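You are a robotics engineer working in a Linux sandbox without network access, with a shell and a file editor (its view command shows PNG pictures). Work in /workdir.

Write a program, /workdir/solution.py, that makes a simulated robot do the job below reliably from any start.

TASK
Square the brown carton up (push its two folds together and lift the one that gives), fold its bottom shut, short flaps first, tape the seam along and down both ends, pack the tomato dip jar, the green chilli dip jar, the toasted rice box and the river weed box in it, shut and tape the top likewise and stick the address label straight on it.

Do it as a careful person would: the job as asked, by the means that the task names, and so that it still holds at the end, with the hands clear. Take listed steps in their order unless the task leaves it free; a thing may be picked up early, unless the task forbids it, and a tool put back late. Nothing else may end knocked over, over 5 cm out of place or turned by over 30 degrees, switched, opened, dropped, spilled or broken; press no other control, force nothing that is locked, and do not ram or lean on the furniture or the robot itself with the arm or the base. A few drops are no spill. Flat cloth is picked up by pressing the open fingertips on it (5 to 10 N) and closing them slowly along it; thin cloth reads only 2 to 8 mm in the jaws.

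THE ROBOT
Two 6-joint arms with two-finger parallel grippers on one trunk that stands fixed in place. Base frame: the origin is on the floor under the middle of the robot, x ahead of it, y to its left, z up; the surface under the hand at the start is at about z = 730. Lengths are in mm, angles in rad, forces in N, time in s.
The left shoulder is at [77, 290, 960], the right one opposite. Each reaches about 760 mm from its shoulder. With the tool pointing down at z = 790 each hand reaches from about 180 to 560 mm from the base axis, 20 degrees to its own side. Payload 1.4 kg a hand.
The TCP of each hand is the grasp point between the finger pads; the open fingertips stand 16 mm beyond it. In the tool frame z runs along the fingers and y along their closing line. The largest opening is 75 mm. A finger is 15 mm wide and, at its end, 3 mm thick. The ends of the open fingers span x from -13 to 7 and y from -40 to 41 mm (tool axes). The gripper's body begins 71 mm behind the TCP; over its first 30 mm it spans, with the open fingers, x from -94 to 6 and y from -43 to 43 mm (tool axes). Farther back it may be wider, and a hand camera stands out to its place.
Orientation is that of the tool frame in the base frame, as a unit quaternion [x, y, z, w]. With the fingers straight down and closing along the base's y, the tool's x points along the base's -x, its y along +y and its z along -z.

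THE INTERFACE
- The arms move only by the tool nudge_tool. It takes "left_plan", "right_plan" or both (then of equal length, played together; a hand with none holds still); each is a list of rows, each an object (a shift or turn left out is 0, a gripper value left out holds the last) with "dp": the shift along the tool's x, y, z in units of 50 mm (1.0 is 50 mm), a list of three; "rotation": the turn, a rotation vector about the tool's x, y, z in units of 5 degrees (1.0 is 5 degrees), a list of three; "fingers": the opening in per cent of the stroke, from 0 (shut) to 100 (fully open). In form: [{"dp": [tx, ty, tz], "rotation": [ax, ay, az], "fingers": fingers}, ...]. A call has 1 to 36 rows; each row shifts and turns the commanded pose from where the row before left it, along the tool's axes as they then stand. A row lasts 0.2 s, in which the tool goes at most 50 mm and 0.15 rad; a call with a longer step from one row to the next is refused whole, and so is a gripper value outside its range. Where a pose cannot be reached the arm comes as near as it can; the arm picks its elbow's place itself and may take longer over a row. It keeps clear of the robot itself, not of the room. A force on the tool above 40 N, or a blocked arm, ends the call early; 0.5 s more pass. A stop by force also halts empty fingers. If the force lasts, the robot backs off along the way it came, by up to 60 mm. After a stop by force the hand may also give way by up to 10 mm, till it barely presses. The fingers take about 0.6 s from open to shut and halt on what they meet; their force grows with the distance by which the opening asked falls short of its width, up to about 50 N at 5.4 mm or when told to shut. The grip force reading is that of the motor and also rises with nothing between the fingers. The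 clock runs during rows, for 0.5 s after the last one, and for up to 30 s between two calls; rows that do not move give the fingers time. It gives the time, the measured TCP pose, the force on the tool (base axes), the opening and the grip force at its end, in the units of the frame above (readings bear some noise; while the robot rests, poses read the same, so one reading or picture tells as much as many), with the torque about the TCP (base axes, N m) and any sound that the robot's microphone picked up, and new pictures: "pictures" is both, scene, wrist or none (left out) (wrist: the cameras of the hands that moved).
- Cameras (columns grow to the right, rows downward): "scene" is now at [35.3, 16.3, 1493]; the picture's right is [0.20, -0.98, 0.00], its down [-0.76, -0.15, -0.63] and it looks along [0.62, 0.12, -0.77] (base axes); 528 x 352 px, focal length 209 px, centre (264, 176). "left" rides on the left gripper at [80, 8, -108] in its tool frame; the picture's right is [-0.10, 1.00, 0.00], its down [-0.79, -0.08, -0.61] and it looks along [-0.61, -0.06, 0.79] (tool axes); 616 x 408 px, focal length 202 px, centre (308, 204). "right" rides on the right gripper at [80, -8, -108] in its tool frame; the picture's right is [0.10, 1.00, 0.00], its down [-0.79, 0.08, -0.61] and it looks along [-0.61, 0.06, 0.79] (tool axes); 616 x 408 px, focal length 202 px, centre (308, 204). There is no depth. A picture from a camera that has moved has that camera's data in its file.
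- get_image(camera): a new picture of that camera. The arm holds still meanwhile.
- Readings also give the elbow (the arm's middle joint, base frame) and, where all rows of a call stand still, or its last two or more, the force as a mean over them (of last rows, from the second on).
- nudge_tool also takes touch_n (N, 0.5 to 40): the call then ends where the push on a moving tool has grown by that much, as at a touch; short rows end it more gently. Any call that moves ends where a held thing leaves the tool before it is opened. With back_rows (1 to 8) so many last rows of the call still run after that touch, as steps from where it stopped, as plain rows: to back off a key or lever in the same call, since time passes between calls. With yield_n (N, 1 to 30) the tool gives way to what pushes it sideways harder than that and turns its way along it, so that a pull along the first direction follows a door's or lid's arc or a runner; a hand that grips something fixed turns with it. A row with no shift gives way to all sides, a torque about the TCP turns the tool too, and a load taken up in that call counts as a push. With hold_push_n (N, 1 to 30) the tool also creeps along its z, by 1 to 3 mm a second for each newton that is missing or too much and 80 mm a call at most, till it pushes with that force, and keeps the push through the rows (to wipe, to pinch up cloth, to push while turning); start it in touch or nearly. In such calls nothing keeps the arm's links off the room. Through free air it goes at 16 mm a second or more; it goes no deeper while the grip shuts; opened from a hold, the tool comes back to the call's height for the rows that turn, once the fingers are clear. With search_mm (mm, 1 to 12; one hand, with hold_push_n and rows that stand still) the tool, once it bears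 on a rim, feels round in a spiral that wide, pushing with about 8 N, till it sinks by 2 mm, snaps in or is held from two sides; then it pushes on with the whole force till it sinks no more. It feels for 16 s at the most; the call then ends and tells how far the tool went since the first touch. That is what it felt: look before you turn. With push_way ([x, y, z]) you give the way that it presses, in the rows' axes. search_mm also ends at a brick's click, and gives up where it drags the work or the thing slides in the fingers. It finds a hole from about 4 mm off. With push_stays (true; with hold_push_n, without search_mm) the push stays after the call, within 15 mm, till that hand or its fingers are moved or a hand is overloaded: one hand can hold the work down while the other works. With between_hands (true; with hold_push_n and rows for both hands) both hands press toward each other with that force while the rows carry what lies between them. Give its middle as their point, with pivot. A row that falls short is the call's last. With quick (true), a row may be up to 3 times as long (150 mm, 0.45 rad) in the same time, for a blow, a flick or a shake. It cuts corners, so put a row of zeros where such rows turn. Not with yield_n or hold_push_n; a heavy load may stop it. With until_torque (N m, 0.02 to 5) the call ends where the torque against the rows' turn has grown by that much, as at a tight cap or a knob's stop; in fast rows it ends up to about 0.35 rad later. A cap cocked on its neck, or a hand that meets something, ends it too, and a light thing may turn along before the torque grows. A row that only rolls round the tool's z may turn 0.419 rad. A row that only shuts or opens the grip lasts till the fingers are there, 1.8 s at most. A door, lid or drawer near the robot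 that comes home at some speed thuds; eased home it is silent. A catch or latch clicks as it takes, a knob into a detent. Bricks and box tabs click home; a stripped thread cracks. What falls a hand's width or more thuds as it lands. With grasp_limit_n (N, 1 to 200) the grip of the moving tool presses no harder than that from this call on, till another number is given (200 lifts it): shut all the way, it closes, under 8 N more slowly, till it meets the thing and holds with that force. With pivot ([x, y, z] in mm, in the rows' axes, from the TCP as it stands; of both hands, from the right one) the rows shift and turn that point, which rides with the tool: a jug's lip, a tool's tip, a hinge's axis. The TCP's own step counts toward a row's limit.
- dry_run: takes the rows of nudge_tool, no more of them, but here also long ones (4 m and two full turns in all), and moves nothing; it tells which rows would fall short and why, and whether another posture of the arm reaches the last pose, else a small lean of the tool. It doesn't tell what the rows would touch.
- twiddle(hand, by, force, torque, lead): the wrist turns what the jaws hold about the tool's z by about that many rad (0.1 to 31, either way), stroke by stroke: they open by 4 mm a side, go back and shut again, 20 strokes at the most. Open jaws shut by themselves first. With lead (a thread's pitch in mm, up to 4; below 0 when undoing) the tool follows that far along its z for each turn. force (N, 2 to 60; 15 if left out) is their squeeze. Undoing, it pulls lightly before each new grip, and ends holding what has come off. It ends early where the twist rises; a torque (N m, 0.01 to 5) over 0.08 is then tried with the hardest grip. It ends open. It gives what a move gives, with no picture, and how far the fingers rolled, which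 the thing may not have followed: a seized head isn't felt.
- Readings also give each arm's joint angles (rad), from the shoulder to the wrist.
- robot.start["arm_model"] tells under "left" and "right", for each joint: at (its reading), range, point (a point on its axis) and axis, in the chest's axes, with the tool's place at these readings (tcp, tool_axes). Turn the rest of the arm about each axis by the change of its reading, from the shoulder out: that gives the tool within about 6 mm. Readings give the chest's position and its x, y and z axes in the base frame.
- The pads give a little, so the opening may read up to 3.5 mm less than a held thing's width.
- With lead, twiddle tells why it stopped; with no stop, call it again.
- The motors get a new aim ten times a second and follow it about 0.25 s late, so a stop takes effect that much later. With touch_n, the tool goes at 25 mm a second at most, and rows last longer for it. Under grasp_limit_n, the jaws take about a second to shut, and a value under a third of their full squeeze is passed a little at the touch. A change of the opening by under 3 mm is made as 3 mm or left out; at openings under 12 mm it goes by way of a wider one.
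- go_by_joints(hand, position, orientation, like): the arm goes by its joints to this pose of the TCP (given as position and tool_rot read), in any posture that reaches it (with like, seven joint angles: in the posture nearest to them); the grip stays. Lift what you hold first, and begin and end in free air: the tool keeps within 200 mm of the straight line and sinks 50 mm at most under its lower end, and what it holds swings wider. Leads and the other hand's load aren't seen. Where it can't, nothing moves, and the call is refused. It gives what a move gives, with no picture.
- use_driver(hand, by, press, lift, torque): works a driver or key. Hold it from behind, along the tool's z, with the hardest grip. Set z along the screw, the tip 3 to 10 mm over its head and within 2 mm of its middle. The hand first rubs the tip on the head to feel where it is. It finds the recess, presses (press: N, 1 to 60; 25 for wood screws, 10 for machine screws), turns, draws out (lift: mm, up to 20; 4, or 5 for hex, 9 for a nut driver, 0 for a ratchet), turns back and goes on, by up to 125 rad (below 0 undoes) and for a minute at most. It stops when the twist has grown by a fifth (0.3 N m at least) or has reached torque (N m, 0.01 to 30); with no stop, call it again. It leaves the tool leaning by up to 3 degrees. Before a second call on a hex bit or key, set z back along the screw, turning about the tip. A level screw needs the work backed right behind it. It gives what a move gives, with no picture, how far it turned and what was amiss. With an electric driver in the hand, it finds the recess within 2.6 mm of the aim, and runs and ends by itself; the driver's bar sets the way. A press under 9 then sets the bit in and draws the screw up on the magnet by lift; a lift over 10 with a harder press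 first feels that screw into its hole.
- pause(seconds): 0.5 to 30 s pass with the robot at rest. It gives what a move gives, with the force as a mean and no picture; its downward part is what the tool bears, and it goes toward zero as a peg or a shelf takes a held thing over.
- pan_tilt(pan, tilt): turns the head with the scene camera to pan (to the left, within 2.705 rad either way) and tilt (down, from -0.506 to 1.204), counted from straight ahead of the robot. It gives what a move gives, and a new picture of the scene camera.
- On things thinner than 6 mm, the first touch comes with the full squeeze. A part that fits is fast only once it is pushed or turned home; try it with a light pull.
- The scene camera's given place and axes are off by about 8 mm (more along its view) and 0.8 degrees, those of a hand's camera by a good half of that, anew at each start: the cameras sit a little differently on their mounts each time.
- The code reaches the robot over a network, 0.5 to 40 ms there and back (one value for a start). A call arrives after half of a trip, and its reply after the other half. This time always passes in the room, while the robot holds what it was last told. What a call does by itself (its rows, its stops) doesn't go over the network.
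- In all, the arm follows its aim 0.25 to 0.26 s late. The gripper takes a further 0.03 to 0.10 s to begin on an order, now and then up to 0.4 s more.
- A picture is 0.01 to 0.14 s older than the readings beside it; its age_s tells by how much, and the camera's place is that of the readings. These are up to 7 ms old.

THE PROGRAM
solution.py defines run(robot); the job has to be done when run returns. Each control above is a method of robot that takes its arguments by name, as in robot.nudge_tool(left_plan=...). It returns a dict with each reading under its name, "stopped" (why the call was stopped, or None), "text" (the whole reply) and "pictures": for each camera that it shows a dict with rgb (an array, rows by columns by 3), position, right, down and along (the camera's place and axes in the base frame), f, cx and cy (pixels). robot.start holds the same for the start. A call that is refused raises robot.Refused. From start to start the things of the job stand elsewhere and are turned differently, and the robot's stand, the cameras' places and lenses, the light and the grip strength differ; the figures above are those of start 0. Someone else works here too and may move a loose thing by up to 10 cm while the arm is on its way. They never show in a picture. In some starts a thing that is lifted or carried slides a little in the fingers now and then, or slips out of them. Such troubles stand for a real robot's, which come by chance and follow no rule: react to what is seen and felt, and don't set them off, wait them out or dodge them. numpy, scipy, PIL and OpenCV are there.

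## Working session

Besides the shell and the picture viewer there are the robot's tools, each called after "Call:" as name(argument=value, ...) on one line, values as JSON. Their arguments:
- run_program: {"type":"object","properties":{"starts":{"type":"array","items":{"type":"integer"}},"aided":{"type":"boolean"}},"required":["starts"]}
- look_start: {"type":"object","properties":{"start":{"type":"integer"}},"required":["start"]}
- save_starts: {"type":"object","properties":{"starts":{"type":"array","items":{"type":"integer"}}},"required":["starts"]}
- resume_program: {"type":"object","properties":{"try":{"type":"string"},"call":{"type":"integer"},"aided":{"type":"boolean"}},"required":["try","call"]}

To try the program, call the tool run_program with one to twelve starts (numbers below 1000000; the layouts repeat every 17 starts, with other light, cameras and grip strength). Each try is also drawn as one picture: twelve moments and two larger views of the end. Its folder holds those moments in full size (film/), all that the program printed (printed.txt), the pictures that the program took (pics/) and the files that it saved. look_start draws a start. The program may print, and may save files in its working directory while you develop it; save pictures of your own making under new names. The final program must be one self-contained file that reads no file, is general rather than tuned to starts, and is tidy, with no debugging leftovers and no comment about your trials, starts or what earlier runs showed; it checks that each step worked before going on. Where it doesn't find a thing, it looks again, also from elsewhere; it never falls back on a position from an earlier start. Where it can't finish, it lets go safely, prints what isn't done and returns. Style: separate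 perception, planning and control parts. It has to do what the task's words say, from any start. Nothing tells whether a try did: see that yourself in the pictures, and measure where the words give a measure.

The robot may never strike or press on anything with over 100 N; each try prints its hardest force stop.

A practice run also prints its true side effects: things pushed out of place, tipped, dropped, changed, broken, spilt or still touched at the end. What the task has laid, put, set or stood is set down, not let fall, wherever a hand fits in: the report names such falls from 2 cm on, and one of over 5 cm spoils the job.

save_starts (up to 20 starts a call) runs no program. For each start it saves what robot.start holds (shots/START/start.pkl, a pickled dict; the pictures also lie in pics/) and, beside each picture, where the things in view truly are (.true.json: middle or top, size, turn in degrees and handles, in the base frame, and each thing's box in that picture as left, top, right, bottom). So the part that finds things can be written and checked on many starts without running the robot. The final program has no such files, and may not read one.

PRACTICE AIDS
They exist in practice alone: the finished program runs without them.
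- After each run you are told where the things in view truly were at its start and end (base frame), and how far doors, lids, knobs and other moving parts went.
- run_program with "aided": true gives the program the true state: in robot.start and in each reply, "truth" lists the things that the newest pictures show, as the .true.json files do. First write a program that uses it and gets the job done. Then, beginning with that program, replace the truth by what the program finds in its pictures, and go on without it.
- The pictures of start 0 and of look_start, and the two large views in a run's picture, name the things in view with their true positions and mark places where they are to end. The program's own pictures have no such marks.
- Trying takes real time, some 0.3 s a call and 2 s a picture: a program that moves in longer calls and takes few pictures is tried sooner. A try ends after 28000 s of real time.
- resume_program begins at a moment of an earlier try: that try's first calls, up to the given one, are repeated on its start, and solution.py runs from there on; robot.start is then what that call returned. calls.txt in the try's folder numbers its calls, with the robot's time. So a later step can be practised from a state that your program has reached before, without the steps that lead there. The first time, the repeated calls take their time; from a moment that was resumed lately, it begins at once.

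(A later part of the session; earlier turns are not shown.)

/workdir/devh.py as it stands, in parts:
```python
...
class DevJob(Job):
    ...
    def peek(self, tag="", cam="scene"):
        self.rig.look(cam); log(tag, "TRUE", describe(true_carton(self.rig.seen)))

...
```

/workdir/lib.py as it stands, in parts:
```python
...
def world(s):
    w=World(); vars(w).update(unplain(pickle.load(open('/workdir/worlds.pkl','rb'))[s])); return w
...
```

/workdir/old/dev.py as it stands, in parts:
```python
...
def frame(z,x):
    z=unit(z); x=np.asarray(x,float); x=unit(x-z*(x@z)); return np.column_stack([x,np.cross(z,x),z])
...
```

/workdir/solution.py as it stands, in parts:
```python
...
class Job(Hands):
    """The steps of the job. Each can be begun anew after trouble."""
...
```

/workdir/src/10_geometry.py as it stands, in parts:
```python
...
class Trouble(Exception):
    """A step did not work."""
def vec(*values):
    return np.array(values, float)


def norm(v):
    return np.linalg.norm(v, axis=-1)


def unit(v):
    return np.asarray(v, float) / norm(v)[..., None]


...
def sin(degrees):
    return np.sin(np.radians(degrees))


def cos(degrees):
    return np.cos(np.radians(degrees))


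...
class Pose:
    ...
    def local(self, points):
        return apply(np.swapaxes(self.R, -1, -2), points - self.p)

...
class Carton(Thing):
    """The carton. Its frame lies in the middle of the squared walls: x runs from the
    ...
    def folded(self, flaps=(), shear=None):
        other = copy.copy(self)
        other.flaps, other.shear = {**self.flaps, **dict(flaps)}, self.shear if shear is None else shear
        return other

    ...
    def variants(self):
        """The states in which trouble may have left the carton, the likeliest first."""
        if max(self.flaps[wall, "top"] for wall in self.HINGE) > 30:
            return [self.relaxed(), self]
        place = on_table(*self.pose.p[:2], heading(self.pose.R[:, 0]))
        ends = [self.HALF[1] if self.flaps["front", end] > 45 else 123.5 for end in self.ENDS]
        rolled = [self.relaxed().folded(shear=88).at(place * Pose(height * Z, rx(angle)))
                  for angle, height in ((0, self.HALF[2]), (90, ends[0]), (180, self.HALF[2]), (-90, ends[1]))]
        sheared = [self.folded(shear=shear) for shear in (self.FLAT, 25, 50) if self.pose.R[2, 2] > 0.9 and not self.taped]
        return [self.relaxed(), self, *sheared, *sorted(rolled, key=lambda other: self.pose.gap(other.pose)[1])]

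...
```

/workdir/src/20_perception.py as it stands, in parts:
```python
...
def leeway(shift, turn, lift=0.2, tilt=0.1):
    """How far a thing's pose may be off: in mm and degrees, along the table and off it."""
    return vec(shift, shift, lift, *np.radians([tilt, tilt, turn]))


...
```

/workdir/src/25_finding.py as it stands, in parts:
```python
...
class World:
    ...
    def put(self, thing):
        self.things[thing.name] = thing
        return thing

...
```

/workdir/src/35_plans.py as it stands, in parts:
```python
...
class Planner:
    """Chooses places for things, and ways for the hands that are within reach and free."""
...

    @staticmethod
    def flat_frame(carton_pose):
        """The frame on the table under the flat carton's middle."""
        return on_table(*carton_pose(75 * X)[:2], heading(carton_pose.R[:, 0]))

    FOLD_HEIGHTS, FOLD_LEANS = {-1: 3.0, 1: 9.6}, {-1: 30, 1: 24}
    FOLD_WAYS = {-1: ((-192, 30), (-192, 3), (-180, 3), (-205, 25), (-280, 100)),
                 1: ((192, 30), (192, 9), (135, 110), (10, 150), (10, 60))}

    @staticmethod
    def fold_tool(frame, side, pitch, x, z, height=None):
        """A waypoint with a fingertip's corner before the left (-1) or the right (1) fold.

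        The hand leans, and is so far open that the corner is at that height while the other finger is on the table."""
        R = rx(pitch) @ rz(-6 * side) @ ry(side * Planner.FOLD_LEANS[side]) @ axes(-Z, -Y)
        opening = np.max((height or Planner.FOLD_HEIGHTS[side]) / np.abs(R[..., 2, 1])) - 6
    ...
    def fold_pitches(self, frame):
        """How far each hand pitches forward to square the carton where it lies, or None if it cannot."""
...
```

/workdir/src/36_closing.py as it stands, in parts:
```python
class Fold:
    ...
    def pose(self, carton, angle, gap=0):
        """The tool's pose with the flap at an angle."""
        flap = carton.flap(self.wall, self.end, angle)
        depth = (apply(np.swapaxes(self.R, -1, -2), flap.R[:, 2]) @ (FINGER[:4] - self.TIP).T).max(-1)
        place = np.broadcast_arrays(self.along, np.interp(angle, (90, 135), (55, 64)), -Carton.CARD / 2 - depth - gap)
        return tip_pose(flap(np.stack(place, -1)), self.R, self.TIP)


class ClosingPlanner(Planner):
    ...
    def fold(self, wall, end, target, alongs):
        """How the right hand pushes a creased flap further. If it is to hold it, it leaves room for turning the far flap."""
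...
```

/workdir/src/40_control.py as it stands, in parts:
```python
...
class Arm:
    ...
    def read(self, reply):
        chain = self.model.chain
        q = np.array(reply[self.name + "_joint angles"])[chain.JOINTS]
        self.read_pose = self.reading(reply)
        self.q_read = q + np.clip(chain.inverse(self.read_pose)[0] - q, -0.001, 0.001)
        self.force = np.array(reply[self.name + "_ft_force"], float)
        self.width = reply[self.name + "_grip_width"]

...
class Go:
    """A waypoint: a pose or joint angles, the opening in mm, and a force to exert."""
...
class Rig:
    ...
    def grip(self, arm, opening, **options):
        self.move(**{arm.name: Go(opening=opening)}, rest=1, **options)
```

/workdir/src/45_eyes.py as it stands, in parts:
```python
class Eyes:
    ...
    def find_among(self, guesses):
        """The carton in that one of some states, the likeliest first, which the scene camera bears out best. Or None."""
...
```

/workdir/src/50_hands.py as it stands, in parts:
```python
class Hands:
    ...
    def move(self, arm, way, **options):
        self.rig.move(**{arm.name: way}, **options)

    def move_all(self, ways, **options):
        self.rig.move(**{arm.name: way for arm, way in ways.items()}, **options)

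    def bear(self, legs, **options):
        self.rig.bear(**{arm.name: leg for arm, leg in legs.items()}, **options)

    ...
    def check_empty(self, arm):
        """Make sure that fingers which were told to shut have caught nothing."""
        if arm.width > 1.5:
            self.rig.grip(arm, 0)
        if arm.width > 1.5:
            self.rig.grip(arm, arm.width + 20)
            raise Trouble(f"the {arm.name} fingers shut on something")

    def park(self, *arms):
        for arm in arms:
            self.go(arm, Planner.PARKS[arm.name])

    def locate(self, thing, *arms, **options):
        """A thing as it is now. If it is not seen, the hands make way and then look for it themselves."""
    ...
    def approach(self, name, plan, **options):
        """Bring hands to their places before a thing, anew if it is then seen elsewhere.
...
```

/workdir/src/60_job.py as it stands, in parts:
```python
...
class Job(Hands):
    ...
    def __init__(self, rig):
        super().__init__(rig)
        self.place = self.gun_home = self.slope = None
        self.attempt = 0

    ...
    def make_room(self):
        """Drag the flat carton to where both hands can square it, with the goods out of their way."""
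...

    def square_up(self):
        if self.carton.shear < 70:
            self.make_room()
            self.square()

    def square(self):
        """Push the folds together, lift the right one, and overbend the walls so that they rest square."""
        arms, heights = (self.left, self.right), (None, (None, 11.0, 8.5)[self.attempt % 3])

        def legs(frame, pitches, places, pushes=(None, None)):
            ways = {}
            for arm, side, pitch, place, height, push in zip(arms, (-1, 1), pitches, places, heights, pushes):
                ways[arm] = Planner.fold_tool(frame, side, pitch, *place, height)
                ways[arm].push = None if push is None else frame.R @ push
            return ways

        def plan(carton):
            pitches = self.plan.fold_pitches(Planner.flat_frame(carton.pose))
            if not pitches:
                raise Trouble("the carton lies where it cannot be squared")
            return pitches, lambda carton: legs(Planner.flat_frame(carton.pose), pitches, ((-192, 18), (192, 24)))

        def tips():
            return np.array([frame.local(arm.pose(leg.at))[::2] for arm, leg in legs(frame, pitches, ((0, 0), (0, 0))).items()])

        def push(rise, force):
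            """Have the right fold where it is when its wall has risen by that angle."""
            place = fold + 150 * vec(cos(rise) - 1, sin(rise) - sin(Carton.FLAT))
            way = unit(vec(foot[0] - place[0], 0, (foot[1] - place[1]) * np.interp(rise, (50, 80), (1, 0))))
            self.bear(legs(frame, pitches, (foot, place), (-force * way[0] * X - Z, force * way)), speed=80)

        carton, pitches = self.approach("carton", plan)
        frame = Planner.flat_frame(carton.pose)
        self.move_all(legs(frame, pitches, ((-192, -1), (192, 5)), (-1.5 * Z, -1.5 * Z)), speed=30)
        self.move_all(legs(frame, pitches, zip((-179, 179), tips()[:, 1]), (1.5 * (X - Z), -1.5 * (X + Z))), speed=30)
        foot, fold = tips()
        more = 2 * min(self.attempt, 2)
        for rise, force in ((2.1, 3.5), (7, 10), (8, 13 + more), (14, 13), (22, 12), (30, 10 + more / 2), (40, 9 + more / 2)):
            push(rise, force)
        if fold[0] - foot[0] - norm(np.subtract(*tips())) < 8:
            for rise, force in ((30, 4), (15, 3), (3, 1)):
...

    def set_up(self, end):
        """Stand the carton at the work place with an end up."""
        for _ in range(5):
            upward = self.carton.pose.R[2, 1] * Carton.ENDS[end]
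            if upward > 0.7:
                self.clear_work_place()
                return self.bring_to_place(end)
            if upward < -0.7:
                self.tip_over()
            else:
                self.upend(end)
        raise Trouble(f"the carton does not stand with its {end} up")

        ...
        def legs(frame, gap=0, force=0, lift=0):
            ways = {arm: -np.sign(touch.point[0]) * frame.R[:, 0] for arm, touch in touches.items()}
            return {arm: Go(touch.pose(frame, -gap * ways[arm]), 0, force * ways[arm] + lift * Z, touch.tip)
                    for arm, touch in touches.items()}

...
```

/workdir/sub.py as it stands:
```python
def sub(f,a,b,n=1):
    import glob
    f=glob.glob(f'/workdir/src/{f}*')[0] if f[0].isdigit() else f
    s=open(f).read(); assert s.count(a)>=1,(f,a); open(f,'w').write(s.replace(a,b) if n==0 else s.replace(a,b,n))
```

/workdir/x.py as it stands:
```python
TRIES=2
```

```bash
cd /workdir && awk '/== survey/,/== square/' runs/111_start11/log.txt | cut -c1-200 | tail -36; sed -n '120,200p' devh.py
```

```text
[143]      R [ 405. -347.  756.] lag[-0.  1. -6.] w18.7
[146] find ['left', 'right'] carton [409. -68. 811.] yaw -90 Y[100.  -0.  -0.] sh 2  | moved [ 0.  1. -0.] | TRUE carton [412. -71. 809.] yaw -90 Y[100.  -0.  -0.] sh 2 
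[147]      L [405.  53. 748.] lag[-0.  0. -1.] w0.0 R [ 400. -347.  752.] lag[ 3.  1. -2.] w15.6
[148]      L [405.  53. 747.] lag[-0. -1. -0.] w0.0 R [ 405. -346.  751.] lag[-2.  1. -1.] w15.6
[149]      R [ 405. -346.  750.] lag[-2.  1. -0.] w15.6
[150]      R [ 404. -345.  749.] lag[-0. -0.  1.] w15.6
[151]      L [403.  54. 731.] lag[ 2. -1. -3.] p[-0. -0. -1.] F[1. 2. 5.] w0.0 R [ 405. -345.  735.] lag[-1. -1. -4.] p[-0. -0. -1.] F[-1. -1.  4.] w15.4
[152]      L [405.  38. 732.] lag[-0.  2. -1.] p[-0. -2. -1.] F[ 1.  1. -0.] w0.0 R [ 406. -337.  734.] lag[-3.  5.  0.] p[ 0.  1. -2.] F[ 1. -4.  3.] w15.6
[153]      L [405.  36. 731.] lag[0. 2. 0.] p[-0. -4. -1.] F[ 0.  3. -1.] w0.0 R [ 405. -335.  735.] lag[-2. -2. -1.] p[ 0.  3. -0.] F[-0. -3.  0.] w15.4
[154]      L [403.  38. 730.] lag[2. 1. 1.] p[-0. -7. -1.] F[-0.  8. -1.] w0.0 R [ 404. -335.  736.] lag[-1. -1.  6.] p[ 0.  7. -0.] F[ 1. -7. -1.] w15.0
[155]      L [403.  39. 730.] lag[ 2. -1.  2.] p[ -0. -10.  -1.] F[-0.  9. -0.] w0.0 J0.13@4 R [ 404. -336.  743.] lag[-1.  1.  7.] p[ 0. 10. -1.] F[  0. -10.  -1.] w14.7 J0.16@4
[156]      L [402.  40. 729.] lag[ 3. -2.  2.] p[ -0. -12.  -1.] F[-1. 12. -0.] w0.0 J0.16@4 R [ 403. -337.  743.] lag[-0.  1.  7.] p[ 0. 12. -1.] F[  1. -13.  -1.] w14.5 J0.19@4
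[157]      L [401.  41. 729.] lag[ 4. -2.  3.] p[ -0. -14.  -1.] F[-2. 14. -2.] w0.0 J0.19@4 R [ 403. -337.  745.] lag[-0.  2.  6.] p[ 0. 14. -1.] F[  1. -14.   0.] w14.5 J0.22@4
[158]      L [401.  42. 729.] lag[ 4. -3.  3.] p[ -0. -16.  -1.] F[-2. 17.  2.] w0.0 J0.21@4 R [ 403. -337.  746.] lag[1. 2. 5.] p[ 0. 16. -1.] F[ -1. -17.   1.] w14.3 J0.25@4
[159]      L [402.  43. 728.] lag[ 3. -5.  3.] p[ -0. -18.  -1.] F[ 1. 17.  1.] w0.0 J0.22@4 R [ 402. -337.  747.] lag[1. 2. 6.] p[ 0. 18. -1.] F[ -0. -18.   1.] w14.3 J0.28@4
[160]      L [402.  43. 728.] lag[ 3. -5.  3.] p[ -0. -16.  -1.] F[-1. 17.  0.] w0.0 J0.22@4 R [ 401. -337.  749.] lag[2. 3. 8.] p[ 0. 16. -1.] F[ -1. -16.   1.] w14.3 J0.26@4
[161]      L [403.  42. 728.] lag[ 2. -3.  3.] p[ -0. -15.  -1.] F[ 0. 15. -0.] w0.0 J0.19@4 R [ 402. -336.  753.] lag[2. 3. 7.] p[ 0. 15. -1.] F[  0. -15.   1.] w14.5 J0.23@4
[162]      L [404.  41. 729.] lag[ 1. -3.  3.] p[ -0. -13.  -1.] F[-0. 11.  2.] w0.0 J0.17@4 R [ 401. -334.  758.] lag[2. 2. 7.] p[ 0. 13. -1.] F[  2. -14.  -0.] w14.5 J0.20@4
[163]      L [404.  40. 729.] lag[ 1. -1.  3.] p[-0. -9. -1.] F[-1.  9.  3.] w0.0 J0.11@4 R [ 400. -330.  775.] lag[ 3.  4. 10.] p[ 0.  9. -1.] F[  2. -10.  -0.] w15.0 J0.15@4
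[164]      L [404.  39. 729.] lag[ 1. -1.  3.] p[-0. -7. -1.] F[0. 6. 3.] w0.0 R [ 402. -326.  793.] lag[ 1. 10. 11.] p[ 0.  7. -2.] F[-1. -9.  1.] w15.0 J0.13@4
[165]      L [405.  38. 730.] lag[-0. -0.  1.] p[-0. -6. -1.] F[-0.  6. -0.] w0.0 R [ 403. -315.  814.] lag[ 0. 13. 11.] p[ 0.  6. -2.] F[-1. -6. -1.] w15.2 J0.13@4
[166]      L [406.  38. 730.] lag[-1.  0.  2.] p[-0. -5. -1.] F[-2.  5.  2.] w0.0 R [ 406. -276.  847.] lag[-2.  3.  4.] p[ 0.  5. -2.] F[ 1. -6.  3.] w15.4
[167]      L [406.  38. 730.] lag[-1.  0.  2.] p[-0. -4. -1.] F[-2.  4.  0.] w0.0 R [ 406. -233.  870.] lag[-2. -5. -1.] p[ 0.  4. -1.] F[-1. -3.  3.] w15.4
[168]      L [406.  39. 730.] lag[-0. -0.  1.] p[-0. -3. -1.] F[-1.  2.  1.] w0.0 R [ 406. -191.  879.] lag[-2. -9. -2.] p[ 0.  3. -0.] F[ 2. -2.  3.] w15.6
[169]      L [406.  38. 730.] lag[-1.  0.  1.] p[-0. -3. -1.] F[1. 2. 1.] w0.0 R [ 404. -160.  874.] lag[-0. -0.  2.] p[ 0.  2. -0.] F[-1. -3.  1.] w15.4
[170]      L [406.  39. 730.] lag[-1. -1.  1.] p[-0. -0. -0.] F[-1.  0. -0.] w0.0 R [ 408. -161.  872.] lag[ -4. -10. -11.] p[-0. -0. -3.] F[1. 1. 7.] w15.8
[171]      L [406.  39. 730.] lag[-1. -1.  1.] p[-0. -0. -0.] F[-0.  1.  1.] w0.0 R [ 406. -161.  847.] lag[ -2. -11.  -7.] p[-0. -0. -3.] F[-0.  1.  4.] w15.8
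[172]      L [404. 140. 825.] lag[1. 1. 4.] w0.0
[173]      R [ 401. -171.  818.] lag[  3.  -1. -12.] p[-0. -0. -3.] F[-1. -2.  7.] w15.6
[174]      R [ 403. -166.  819.] lag[  1.  -6. -39.] p[-0. -0. -3.] F[-2. -6. 18.] w15.8
[175]      R [ 405. -160.  821.] lag[ -1. -12. -55.] p[-0. -0. -3.] F[-3. -9. 24.] w16.1 J0.13@4
[176]      L [238. 434. 987.] lag[-3. -2. -2.] w0.0
[178]      R [ 402. -184.  916.] lag[ 2. -2.  5.] w15.6
[179]      R [ 134. -565.  984.] lag[-3. -0.  1.] w15.6
[182] find ['left'] carton [406. -97. 810.] yaw -94 Y[100.  -8.  -1.] sh 90 Fb=3 Rb=4 Rt=5 Lb=4 | moved [ -3. -29.  -1.] | TRUE None
[182] == square
            except Exception as e:
                log(traceback.format_exc()) if not isinstance(e, Trouble) else 0
                log("!!", self._names.get(words, words), repr(e)[:150], *[f"{f.name}:{f.lineno}" for f in traceback.extract_tb(e.__traceback__)[1:]])
                if self.attempt + 1 >= TRIES: raise SystemExit
                raise
        done = super().persist(words, logged, *details)
        if done and words in self._names: self.mark(self._names[words], False)
        return done

    def peek(self, tag="", cam="scene"):
        self.rig.look(cam); log(tag, "TRUE", describe(true_carton(self.rig.seen)))

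    def save(self):
        pickle.dump(self.snaps, open("snaps.pkl", "wb")); self.rig.views.flush()
        open("log.txt", "w").write("\n".join(LOG) + "\n"); print("calls", DevRig.n)


def _trace(cls, *names):
    for name in names:
        def wrapped(self, *a, _f=getattr(cls, name), _n=name, **k):
            t = time.process_time(); r = _f(self, *a, **k)
            log("plan", _n, f"{time.process_time() - t:.1f}s", brief(r)); return r
        setattr(cls, name, wrapped)


def brief(r):
    if isinstance(r, Pose): return f"<{r.p.round(0)} x{(100 * r.R[:, 0]).round(0)} z{(100 * r.R[:, 2]).round(0)}>"
    if isinstance(r, Hold): return f"Hold({r.arm.name} {brief(r.pose)} {r.opening})"
    if isinstance(r, Touch): return f"Touch({r.point} z{(100 * r.R[:, 2]).round(0)} x{(100 * r.R[:, 0]).round(0)})"
    if isinstance(r, Fold): return f"Fold({r.wall} {r.along} z{(100 * r.R[:, 2]).round(0)} x{(100 * r.R[:, 0]).round(0)})"
    if isinstance(r, Stroke): return f"Stroke({brief(r.hold)} {r.last[0][2]})"
    if isinstance(r, dict): return " ".join(brief(v) for v in r.values())
    if isinstance(r, (list, tuple)): return " ".join(brief(v) for v in r)
    return str(r)


_trace(ClosingPlanner, "crease", "fold", "flap_turn")
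_trace(PackingPlanner, "packing", "staging")
_trace(LabellingPlanner, "label_grip", "dab")
_trace(Eyes, "taped_share", "check_grip")
_trace(TapingPlanner, "stroke", "gun_turn", "steadying", "shutting")
_trace(Planner, *[n for n, f in vars(Planner).items() if callable(f) and not isinstance(f, staticmethod) and n not in
                  ("__init__", "other", "space", "lookouts", "press", "picks", "free_spots", "fold_demands", "squaring_room", "work_room", "pick_demand", "carry", "retreat", "stopovers", "tipping")])


def run(robot):
    j = DevJob(robot)
    try: main(j)
    except SystemExit:
        print([l for l in LOG if "!!" in l][-1]); j.snaps["fail"] = dict(n=DevRig.n, world=plain(vars(j.world)))
    except Exception as e:
        log(traceback.format_exc()); say("!!", repr(e), *[f"{f.name}:{f.lineno}" for f in traceback.extract_tb(e.__traceback__)[2:]])
        j.snaps["fail"] = dict(n=DevRig.n, world=plain(vars(j.world)))
    finally: j.save()


def main(j): say("undone", j.do())


RESUME = STOP = None
TRIES = 9
START = 5
```

```bash
cd /workdir && cat src/45_eyes.py | sed -n 1,100p; sed -n '/def flap_room/,/def carton_drag/p' src/35_plans.py; grep -n "def flat_frame" -A4 src/*.py
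```

```text
class Eyes:
    """Takes pictures and keeps the world up to date with them."""
    HEAD = ((-0.25, 0.95), (0.3, 0.85), (-0.8, 1.0))

    def __init__(self, rig, world):
        self.rig, self.world = rig, world

    def screened(self, views, name):
        for view in views:
            view.screens = self.world.solids("table", "surroundings", "label feeder", name)
        return views

    def allowed(self, name):
        """A test for places at which a thing of that name may be."""
        others = self.world.solids("table", "surroundings", "carton", name)
        return lambda point: self.world.table.in_use(point) and (
            name == "address label" or distance(others, vec(*point[:2], TABLE + 20)) > 0)

    def search(self, view, thing):
        fit = search(self.screened([view], thing.name)[0], thing, self.allowed(thing.name))
        return fit and fit.thing

    def fit(self, views, thing, spread=leeway(10, 6), reach=20):
        """The thing near where it is thought to be, or None."""
        fit = Fit(self.screened(views, thing.name), thing, spread, reach)
        return fit if fit.quality > 0.6 and fit.count > 10 else None

    def find(self, thing, *arms, spread=leeway(10, 6)):
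        """A thing as some hands' cameras and the scene camera show it now, or None."""
        views = [self.rig.look(arm.name) for arm in arms]
        fit = self.fit(views, thing, spread) if views and not isinstance(thing, Carton) else None
        if fit is None or fit.count < 25:
            views.append(self.rig.look("scene"))
            fit = self.fit(views, thing, spread)
        for view in views[::-1] * (fit is None):
            guess = self.search(view, thing)
            fit = guess and self.fit(views, guess, spread)
            if fit:
                break
        if fit and isinstance(thing, Carton) and (standing := self.standing_flaps(views, fit.thing)):
            fit = self.fit(views, fit.thing.folded(standing), spread) or fit
        return fit and self.world.put(fit.thing)

    @staticmethod
    def standing_flaps(views, carton):
        """The angles of those flaps that were thought to be folded in, but are seen to stand."""
        angles, standing = range(-60, 21, 5), {}
        for key, angle in carton.flaps.items():
            if angle > 30 and key[1] not in carton.taped:
                thought, *others = flap_showing(views, carton, key, [angle, *angles])
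                if max(others) > max(thought, 0) + 0.25:
                    standing[key] = angles[np.argmax(others)]
        return standing

    def refresh(self):
        """Note which of the loose things that the scene camera sees have been moved."""
        view = self.rig.look("scene")
        for name in ("tape gun", *[good.name for good in GOODS]):
            if name in self.world.things and not self.fit([view], self.world[name], leeway(3, 3), 8):
                self.world.put(self.search(view, self.world[name]) or self.world[name])

    def find_among(self, guesses):
        """The carton in that one of some states, the likeliest first, which the scene camera bears out best. Or None."""
        view, found = self.screened([self.rig.look("scene")], "carton")[0], []
        for rank, guess in enumerate(guesses):
            rough = search(view, guess, self.allowed("carton"), range(-45, 46, 9))
            fits = [self.fit([view], start, Carton.LOOSE) for start in [guess] + ([rough.thing] if rough else [])]
            found += [(fit.quality - 0.02 * rank, fit.thing) for fit in fits if fit]
        return self.world.put(best_of(found, "see the carton")[0]) if found else None

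    def check_grip(self, arm):
        """See how a thing has slid in the fingers. Tells whether it was seen there."""
        thing, hold = arm.holds
        if arm.lost_hold:
            raise Trouble(f"the {thing.name} slipped out of the fingers")
        arm.held = None
        views = [self.rig.look(arm.name), self.rig.look("scene")]
        expected = Gripped(thing, hold.pose, arm.pose)
        fit = self.fit(views, expected, thing.SLIP, 14)
        arm.take(thing.at((fit.thing if fit else expected).pose), hold)
        return fit is not None

    def taped_share(self, camera, end, side):
        """The part of an end's seam (side 0), or of its tail on the right (-1) or the left (1) wall, that shows tape.

        Tape is less blue than the card beside it, in any light."""
        view = self.rig.look(camera)
        fit = self.fit([view], self.world["carton"], leeway(4, 2), 10)
        seam = (fit.thing if fit else self.world["carton"]).seam(end)
        x, y, z = grid([side * Carton.HALF[0]], (-12, 12), range(-12, -37, -8)) if side else grid(range(-90, 91, 10), (-12, 12), [0])
        track, beside = seam(np.column_stack([x, y, z])), seam(np.column_stack([x, 4 * y, z]))
        seen, warmth = view.sees(track) & view.sees(beside), -np.diff(view.chroma())[..., 0]
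        if seen.mean() < 0.5:
            raise Trouble("the tape could not be seen")
        track, beside = (view.sample(warmth, view.project(points[seen])[0]) for points in (track, beside))
        return np.mean(track - np.median(beside) > 0.17)

    def find_table(self):
    def flap_room(frame):
        """How much farther from the robot the carton lies than a hand needs to get at its near flaps."""
        return frame.p[..., 0] - 414 - (heading(frame.R[..., 0]) + 90)

    def fold_pitches(self, frame):
        """How far each hand pitches forward to square the carton where it lies, or None if it cannot."""
        pitch_left, pitch_right = grid((0, 8, 16), (0, 8, 16))
        demands = self.fold_demands(frame, (pitch_left, pitch_right), ["carton"])
        if self.flap_room(frame) > 0 and self.world.table.inset(frame(vec((-200, -30, 0), (200, -30, 0)))).min() > 0:
            for row, score in ranked(demands, (pitch_left + pitch_right) / 100):
                if score > 0.25:
                    return pitch_left[row], pitch_right[row]
        return None

    def squaring_place(self):
        """The flat frame at which to square the carton, and the haste of the way there."""
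        carton, goods = self.world["carton"], self.world.goods()
        start = self.flat_frame(carton.pose)
        x, y, yaw, haste, pitch = grid(range(380, 541, 15), range(-280, -59, 15), range(-111, -68, 7), (1, 3), (0, 8))
        goals = on_table(x, y, yaw)
        outline = start.local(carton.pose(carton.outline()))
        fixed = self.world.solids("table", "carton", *[good.name for good in goods])
        rooms = self.squaring_room()
        room, gaps = np.full(len(x), 50.0), [good.gap(rooms, goals.inverse() * good.pose) for good in goods]
        for part in np.linspace(0.125, 1, 8):
            frames = slide(start, goals, part, haste)
            room = np.minimum(room, distance(fixed, frames[:, None](outline)).min(1) - min(15, 100 * part - 15))
            gaps = [np.minimum(gap, good.gap(rooms[:1], frames.inverse() * good.pose)) for gap, good in zip(gaps, goods)]
        inset = self.world.table.inset(goals[:, None](vec((-200, -50, 0), (200, -50, 0)))).min(1)
        length, angle = start.gap(goals)
        cost = length / 600 + angle / 4 + pitch / 60 + np.abs(yaw + 90) / 200 + haste / 100
        cost += np.maximum(0, -room) / 10 + np.maximum(0, 20 - inset) / 25
        cost += sum(0.3 * (gap < 0) + np.clip(8 - gap, 0, 8) / 80 for gap in gaps)
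        demands = self.fold_demands(goals, (pitch, 0 * pitch), ["carton", *[good.name for good in goods]])
        for demand in demands:
            demand.room = 18
        row = choose("square the carton", demands, np.where(self.flap_room(goals) > 8, cost, np.inf))
        return goals[row], haste[row]

    def carton_drag(self, start, goal):
src/35_plans.py:128:    def flat_frame(carton_pose):
src/35_plans.py-129-        """The frame on the table under the flat carton's middle."""
src/35_plans.py-130-        return on_table(*carton_pose(75 * X)[:2], heading(carton_pose.R[:, 0]))
src/35_plans.py-131-
src/35_plans.py-132-    FOLD_HEIGHTS, FOLD_LEANS = {-1: 3.0, 1: 9.6}, {-1: 30, 1: 24}
```

```bash
cd /workdir && cat > /tmp/e.py <<'EOF'
from sub import sub
import re
s = open('src/60_job.py').read()
a, b = s.index("    def square_up(self):"), s.index("    def set_up(self, end):")
new = '''    def square_up(self):
        if self.carton.shear < 15:
            self.make_room()
            self.open_up()
        if self.carton.shear < 76:
            self.overbend()

    def take_folds(self, fold, height):
        """Bring a fingertip of each hand against its fold; a function of the shear tells where the right one is."""
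        def folds(carton):
            return Folds(Planner.flat_frame(carton.pose), (self.left, self.right), self.pitches, height)

        def plan(carton):
            self.pitches = self.plan.fold_pitches(Planner.flat_frame(carton.pose)) or self.pitches
            return None, lambda carton: folds(carton).legs((-192, 18), fold(carton.shear) + (13, 22))

        carton, _ = self.approach("carton", plan, spread=Carton.LOOSE if self.carton.shear > 8 else leeway(10, 6))
        hands, place = folds(carton), fold(carton.shear)
        self.move_all(hands.legs((-192, -1), place + (13, 0), -1.5 * Z, -1.5 * Z), speed=30)
        (_, low), (_, high) = hands.tips()
        self.move_all(hands.legs((-179, low), (place[0], high), 1.5 * (X - Z), -1.5 * (X + Z)), speed=30)
        return hands

    def open_up(self):
        """Push the flat carton's folds together and lift the right one."""
        def push(rise, force):
            """Have the right fold where it is when its wall has risen by that angle."""
            place = fold + Carton.WIDTH * vec(cos(rise) - 1, sin(rise) - sin(Carton.FLAT))
            way = unit(vec(foot[0] - place[0], 0, (foot[1] - place[1]) * np.interp(rise, (50, 80), (1, 0))))
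            self.bear(hands.legs(foot, place, -force * way[0] * X - Z, force * way), speed=80)

        hands = self.take_folds(lambda shear: vec(179, 5), (None, 11.0, 8.5)[self.attempt % 3])
        (foot, fold), more = hands.tips(), 2 * min(self.attempt, 2)
        for rise, force in ((2.1, 3.5), (7, 10), (8, 13 + more), (14, 13), (22, 12), (30, 10 + more / 2), (40, 9 + more / 2)):
            push(rise, force)
        gave = fold[0] - foot[0] - norm(np.subtract(*hands.tips())) > 8
        for rise, force in ((55, 7), (70, 5), (85, 3.5), (65, 1.5), (45, 0), (30, 0)) if gave else ((30, 4), (15, 3), (3, 1)):
            push(rise, force)
        if not gave:
            raise Trouble("the fold did not give")
        self.move_all(hands.legs((-205, 25), (200, 110), 0 * Z, 0 * Z), speed=80)
        self.see_shear(35, 20, 50, Carton.FLAT)
        if self.carton.shear < 15:
            raise Trouble("the carton fell flat again")

    def overbend(self):
        """Bend the walls of the half open carton beyond square, so that they spring back to it.

        The left hand holds the carton till they stand upright; from there the right one presses it on the table."""
        hands = self.take_folds(Folds.hook, Folds.HOOK)
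        foot = hands.tips()[0]
        for shear in np.linspace(self.carton.shear, 88, 4)[1:]:
            self.bear(hands.legs(foot, Folds.hook(shear), 3.5 * X - Z, -3.5 * X - 1.5 * Z), speed=80)
        self.bear(hands.legs(foot, Folds.hook(92), -Z, -2.5 * X - 8 * Z), speed=80)
        self.world.put(self.carton.folded(shear=92))
        self.move(self.left, [hands.leg(-1, place, 0 * Z) for place in Planner.FOLD_WAYS[-1][-2:]])
        self.park(self.left)
        for shear, along, down in ((105, 1.5, 7), (120, 1, 6), (137, 1, 7), (120, 0, 1), (100, 0, 0)):
            self.bear({self.right: hands.leg(1, Folds.hook(shear), -along * X - down * Z)}, speed=80)
        self.move(self.right, [hands.leg(1, Folds.hook(80) + (0, height)) for height in (10, 45)], speed=60)
        self.see_shear(87, 70, 50)
        if self.carton.shear < 76:
            raise Trouble("the carton did not stay square")

    def see_shear(self, *shears):
        """Take the hands away and see how far the carton stays open, the likeliest shear being named first."""
        self.world.put(self.carton.folded(shear=shears[0]))
        self.park(self.left, self.right)
        self.eyes.find_among([self.carton.folded(shear=shear) for shear in shears])
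        self.locate(self.carton, self.left, spread=Carton.LOOSE)

'''
open('src/60_job.py','w').write(s[:a] + new + s[b:])
sub('60', "self.place = self.gun_home = self.slope = None", "self.place = self.pitches = self.gun_home = self.slope = None")
sub('35', "(135, 110), (10, 150), (10, 60))}", "(135, 110), (-5, 165), (-115, 105))}")
sub('10', "for shear in (self.FLAT, 25, 50) if", "for shear in (self.FLAT, 20, 40, 65) if")
sub('50', '''        if arm.width > 1.5:
            self.rig.grip(arm, 0)
        if arm.width > 1.5:
''', '''        before = np.inf
        while 1.5 < arm.width < before - 1:
            before = arm.width
            self.rig.move(**{arm.name: Go()}, rest=2)
        if arm.width > 1.5:
''')
EOF
python /tmp/e.py; sed -n 1,30p src/35_plans.py; grep -n "^class " src/3*.py; tail -20 src/35_plans.py
```

```text
class Touch:
    """A fingertip on a point of a thing. The point is in the thing's frame, the tool's R in the room's."""

    def __init__(self, point, R, tip):
        self.point, self.R, self.tip = point, R, tip

    def pose(self, frame, shift=0):
        return tip_pose(frame(self.point) + shift, self.R, self.tip)


class Hold:
    """A grip on a thing: the tool's pose in the thing's frame, and the opening and the length of the way in."""

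    def __init__(self, arm, pose, opening, way_in):
        self.arm, self.pose, self.opening, self.way_in = arm, pose, opening, way_in

    def hover(self, frame):
        return (frame * self.pose).backed(self.way_in)

    def settled(self, part):
        """The grip after the thing has turned some part of the way to lie flush between the pads."""
        closing = self.pose.R[:, 1]
        turn = cross(closing, unit(closing * (1, 1, 0)))
        return Pose(self.pose.p, exp_rot(part * turn) @ self.pose.R)


def aims(arm, point, pitches, swings=range(-45, 46, 15), rolls=range(-120, 121, 20)):
    """Orientations of a tool near a point, counted from the plane that the arm works in."""
src/30_planning.py:60:class Space:
src/30_planning.py:160:class Demand:
src/35_plans.py:3:class Touch:
src/35_plans.py:13:class Hold:
src/35_plans.py:47:class Planner:
src/36_closing.py:3:class Fold:
src/36_closing.py:18:class ClosingPlanner(Planner):
src/37_taping.py:3:class Stroke:
src/37_taping.py:30:class TapingPlanner(ClosingPlanner):
src/38_packing.py:3:class PackingPlanner(TapingPlanner):
src/39_label.py:3:class LabellingPlanner(PackingPlanner):
                demand = Demand(space, [poses.moved(30 * Z), poses, poses.backed(60)], 12, 0.3)
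                best += [(score + merit, hold, spots[row]) for row, score in ranked([demand], costs)]
        return max(best, key=lambda option: option[0])[1:] if best else None

    def pulls(self, packet):
        """Ways to drag a box nearer that is too far away to be gripped: a score, a hand, its touch, and the goal."""
        dx, dy = grid(range(-120, 121, 20), range(-120, 121, 20))
        shifts, solids, options = np.column_stack([dx, dy, 0 * dx]), self.world.solids("table", packet.name), []
        gap = np.min([packet.gap(solids, packet.pose.moved(part * shifts)) - 12 * part for part in (0.25, 0.5, 0.75, 1)], 0)
        shifts = shifts[(gap > min(0, packet.gap(solids)) - 3) & (np.hypot(dx, dy) > 30)
                        & (self.world.table.inset(packet.pose.p + shifts) > 50)]
        for arm in (self.left, self.right):
            reach = norm((packet.pose.p + shifts - arm.model.chain.base)[:, :2])
            nearer = np.nonzero(reach < norm((packet.pose.p - arm.model.chain.base)[:2]) - 25)[0]
            for i in nearer[np.argsort(reach[nearer])[:4]]:
                point = packet.pose.local(packet.pose.p - 6 * unit(shifts[i])) + 2 * packet.shape[0].half[2] * Z
                goal, space = packet.pose.moved(shifts[i]), self.space(arm, 0, touch=[packet], other=None)
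                options += [(score - reach[i] / 100, arm, touch, goal)
                            for touch, score in self.press(arm, point, [packet.pose, goal], space)]
        return options
```

```bash
cd /workdir && cat > /tmp/e.py <<'EOF'
from sub import sub
sub('35', '''def aims(arm, point''', '''class Folds:
    """Both hands at the lying carton's left (-1) and right (1) fold. Places are along and above its flat frame."""
    HOOK = 22.0

    def __init__(self, frame, arms, pitches, height):
        self.frame, self.heights = frame, {-1: None, 1: height}
        self.arms, self.pitches = dict(zip((-1, 1), arms)), dict(zip((-1, 1), pitches))

    @staticmethod
    def hook(shear):
        """Where one finger lies on the half open carton while the other one is behind its upper right fold."""
        return vec(-21, 7) + Carton.WIDTH * vec(cos(shear), sin(shear))

    def leg(self, side, place, push=None):
        leg = Planner.fold_tool(self.frame, side, self.pitches[side], *place, self.heights[side])
        leg.push = None if push is None else self.frame.R @ push
        return leg

    def legs(self, left, right, left_push=None, right_push=None):
        return {self.arms[-1]: self.leg(-1, left, left_push), self.arms[1]: self.leg(1, right, right_push)}

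    def tips(self):
        return np.array([self.frame.local(arm.pose(self.leg(side, (0, 0)).at))[::2] for side, arm in self.arms.items()])


def aims(arm, point''')
EOF
python /tmp/e.py; cat mk.sh mkall.sh lr.sh; grep -n "shear" fake*.py | head
```

```text
cat src/*.py devh.py x.py > solution.py && python fake.py "$@"
export OMP_NUM_THREADS=1 OPENBLAS_NUM_THREADS=1
cat src/*.py devh.py x.py > solution.py
(python fake.py 0 2 4 6 8 10 12 14 16 > /tmp/f1.txt 2>&1 &  python fake.py 1 3 5 7 9 11 13 15 > /tmp/f2.txt 2>&1; wait)
sort -n /tmp/f1.txt /tmp/f2.txt | cut -c1-150
# lr.sh RUN : marks and troubles of each start of a run
for d in runs/$1_start*; do echo "$d: $(grep -E '\] (==|!!)|STOP|>> heard: [^rs]' $d/log.txt | sed -E 's/ [a-z_<>]+:[0-9]+//g; s/Trouble//; s/^\[([0-9]+)\] == (.*)/\2@\1/' | cut -c1-130 | tr '\n' ' ')"; done
```

```bash
cd /workdir && cat fake.py | head -90; : > x.py; ./mk.sh 1 2>&1 | tail -5 | cut -c1-250
```

```text
"""kinematic stand-in with stub eyes: fake.py [starts] [v]; catches errors and unreachable poses before a real run"""
import pickle,os,numpy as np,sys,io,contextlib,time
D=f'/tmp/fk/w{os.getpid()%7}_{sys.argv[1] if len(sys.argv)>1 else 0}'; os.makedirs(D,exist_ok=True); os.chdir(D)
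src=compile(open('/workdir/solution.py').read(),'solution.py','exec')
def one(S):
    g={}; exec(src,g); Pose,Rot=g['Pose'],g['Rotation']; S=g['START']=g['START'] if S is None else S
    class F:
        class Refused(Exception): pass
        def __init__(s):
            s.start=pickle.load(open(f'/workdir/shots/{S%17}/start.pkl','rb')); s.r=dict(s.start,stopped=None,text='',truth=None)
        def rep(s):
            r=dict(s.r)
            for h,a in g['ARMS'].items():
                q=s.q.setdefault(h,a.q_command); c=s.c.setdefault(h,a.command); q=q-s.lead.get(h,0)
                P=a.model.chain.forward(q); r[h+'_position']=P.p; r[h+'_tool_rot']=Rot.from_matrix(P.R).as_quat(); r[h+'_joint angles']=np.insert(q,2,0); r[h+'_grip_width']=s.w.setdefault(h,a.width)
            return r
        q,c,w,lead={},{},{},{}
        def nudge_tool(s,**k):
            s.rep(); fr=sys._getframe(); names=[]
            while fr: names.append(fr.f_code.co_name); ends=fr.f_locals['ends'] if fr.f_code.co_name=='play' and 'ends' in fr.f_locals else locals().get('ends'); fr=fr.f_back
            for h,a in g['ARMS'].items():
                for row in k.get(h+'_plan',[]):
                    s.c[h]=s.c[h]*Pose(np.array(row['dp'])*50,g['exp_rot'](np.radians(np.array(row['rotation'])*5))); s.q[h]=a.model.chain.inverse(s.c[h])[0]
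                    if 'fingers' in row: s.w[h]=row['fingers']*.75 or (21.8 if 'take_gun' in names else 45 if 'pick' in names else 2.7 if 'grip_card' in names else s.w[h]*(a.holds is not None))
                if a in ends: s.lead[h]=(ends[a][3]+a.carrying(ends[a][2]))/1.13
            return s.rep()
        def go_by_joints(s,hand,position,orientation,like):
            s.rep(); a=g['ARMS'][hand]; s.c[hand]=Pose(position,Rot.from_quat(orientation).as_matrix()); s.q[hand]=a.model.chain.inverse(s.c[hand])[0]; return s.rep()
        def __getattr__(s,n): return lambda **k: s.rep()
    def find(self,thing,*a,**k): return self.world.put(thing)
    def survey(j):
        W=pickle.load(open('/workdir/worlds.pkl','rb')); vars(j.world).update(g['unplain'](W[S%17 if S%17 in W else 5])); j.park(j.left,j.right)
        j.place=j.plan.work_place()
    g['Eyes'].find=find; g['Eyes'].check_grip=lambda *a:True; g['Eyes'].taped_share=lambda *a:1; g['Eyes'].fit=lambda self,v,t,*a:type('F',(),dict(thing=t)); g['Job'].survey=survey; g['Eyes'].refresh=lambda *a:0; g['Eyes'].find_among=lambda self,G:self.world.put(G[0]); g['TRIES']=1; g['FAKE']=True
    if 'fake_patches' in g: g['fake_patches']()
    o=io.StringIO(); t=time.time()
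    with contextlib.redirect_stdout(o): g['run'](F())
    L=o.getvalue().strip().split('\n'); os.replace('log.txt',f'/tmp/fk/log{S}.txt'); os.replace('snaps.pkl',f'/tmp/fk/snaps{S}.pkl')
    print(S,f'{time.time()-t:.0f}s',*(L if 'v' in sys.argv else [l for l in L if '!!' in l] or ['ok',L[-1]]))
for S in [int(a) for a in sys.argv[1:] if a.isdigit()] or (range(17) if 'all' in sys.argv else [None]): one(S)
1 22s ok calls 635
```

```bash
cd /workdir && cat > x.py <<'EOF'
TRIES=3; STOP='up1'
_bear = Job.bear
def bear(self, legs, **k):
    _bear(self, legs, **k)
    if sys._getframe(1).f_code.co_name == "overbend": self.peek("ob", "right")
Job.bear = bear
EOF
cat src/*.py devh.py x.py > solution.py
```

```text
(no output)
```

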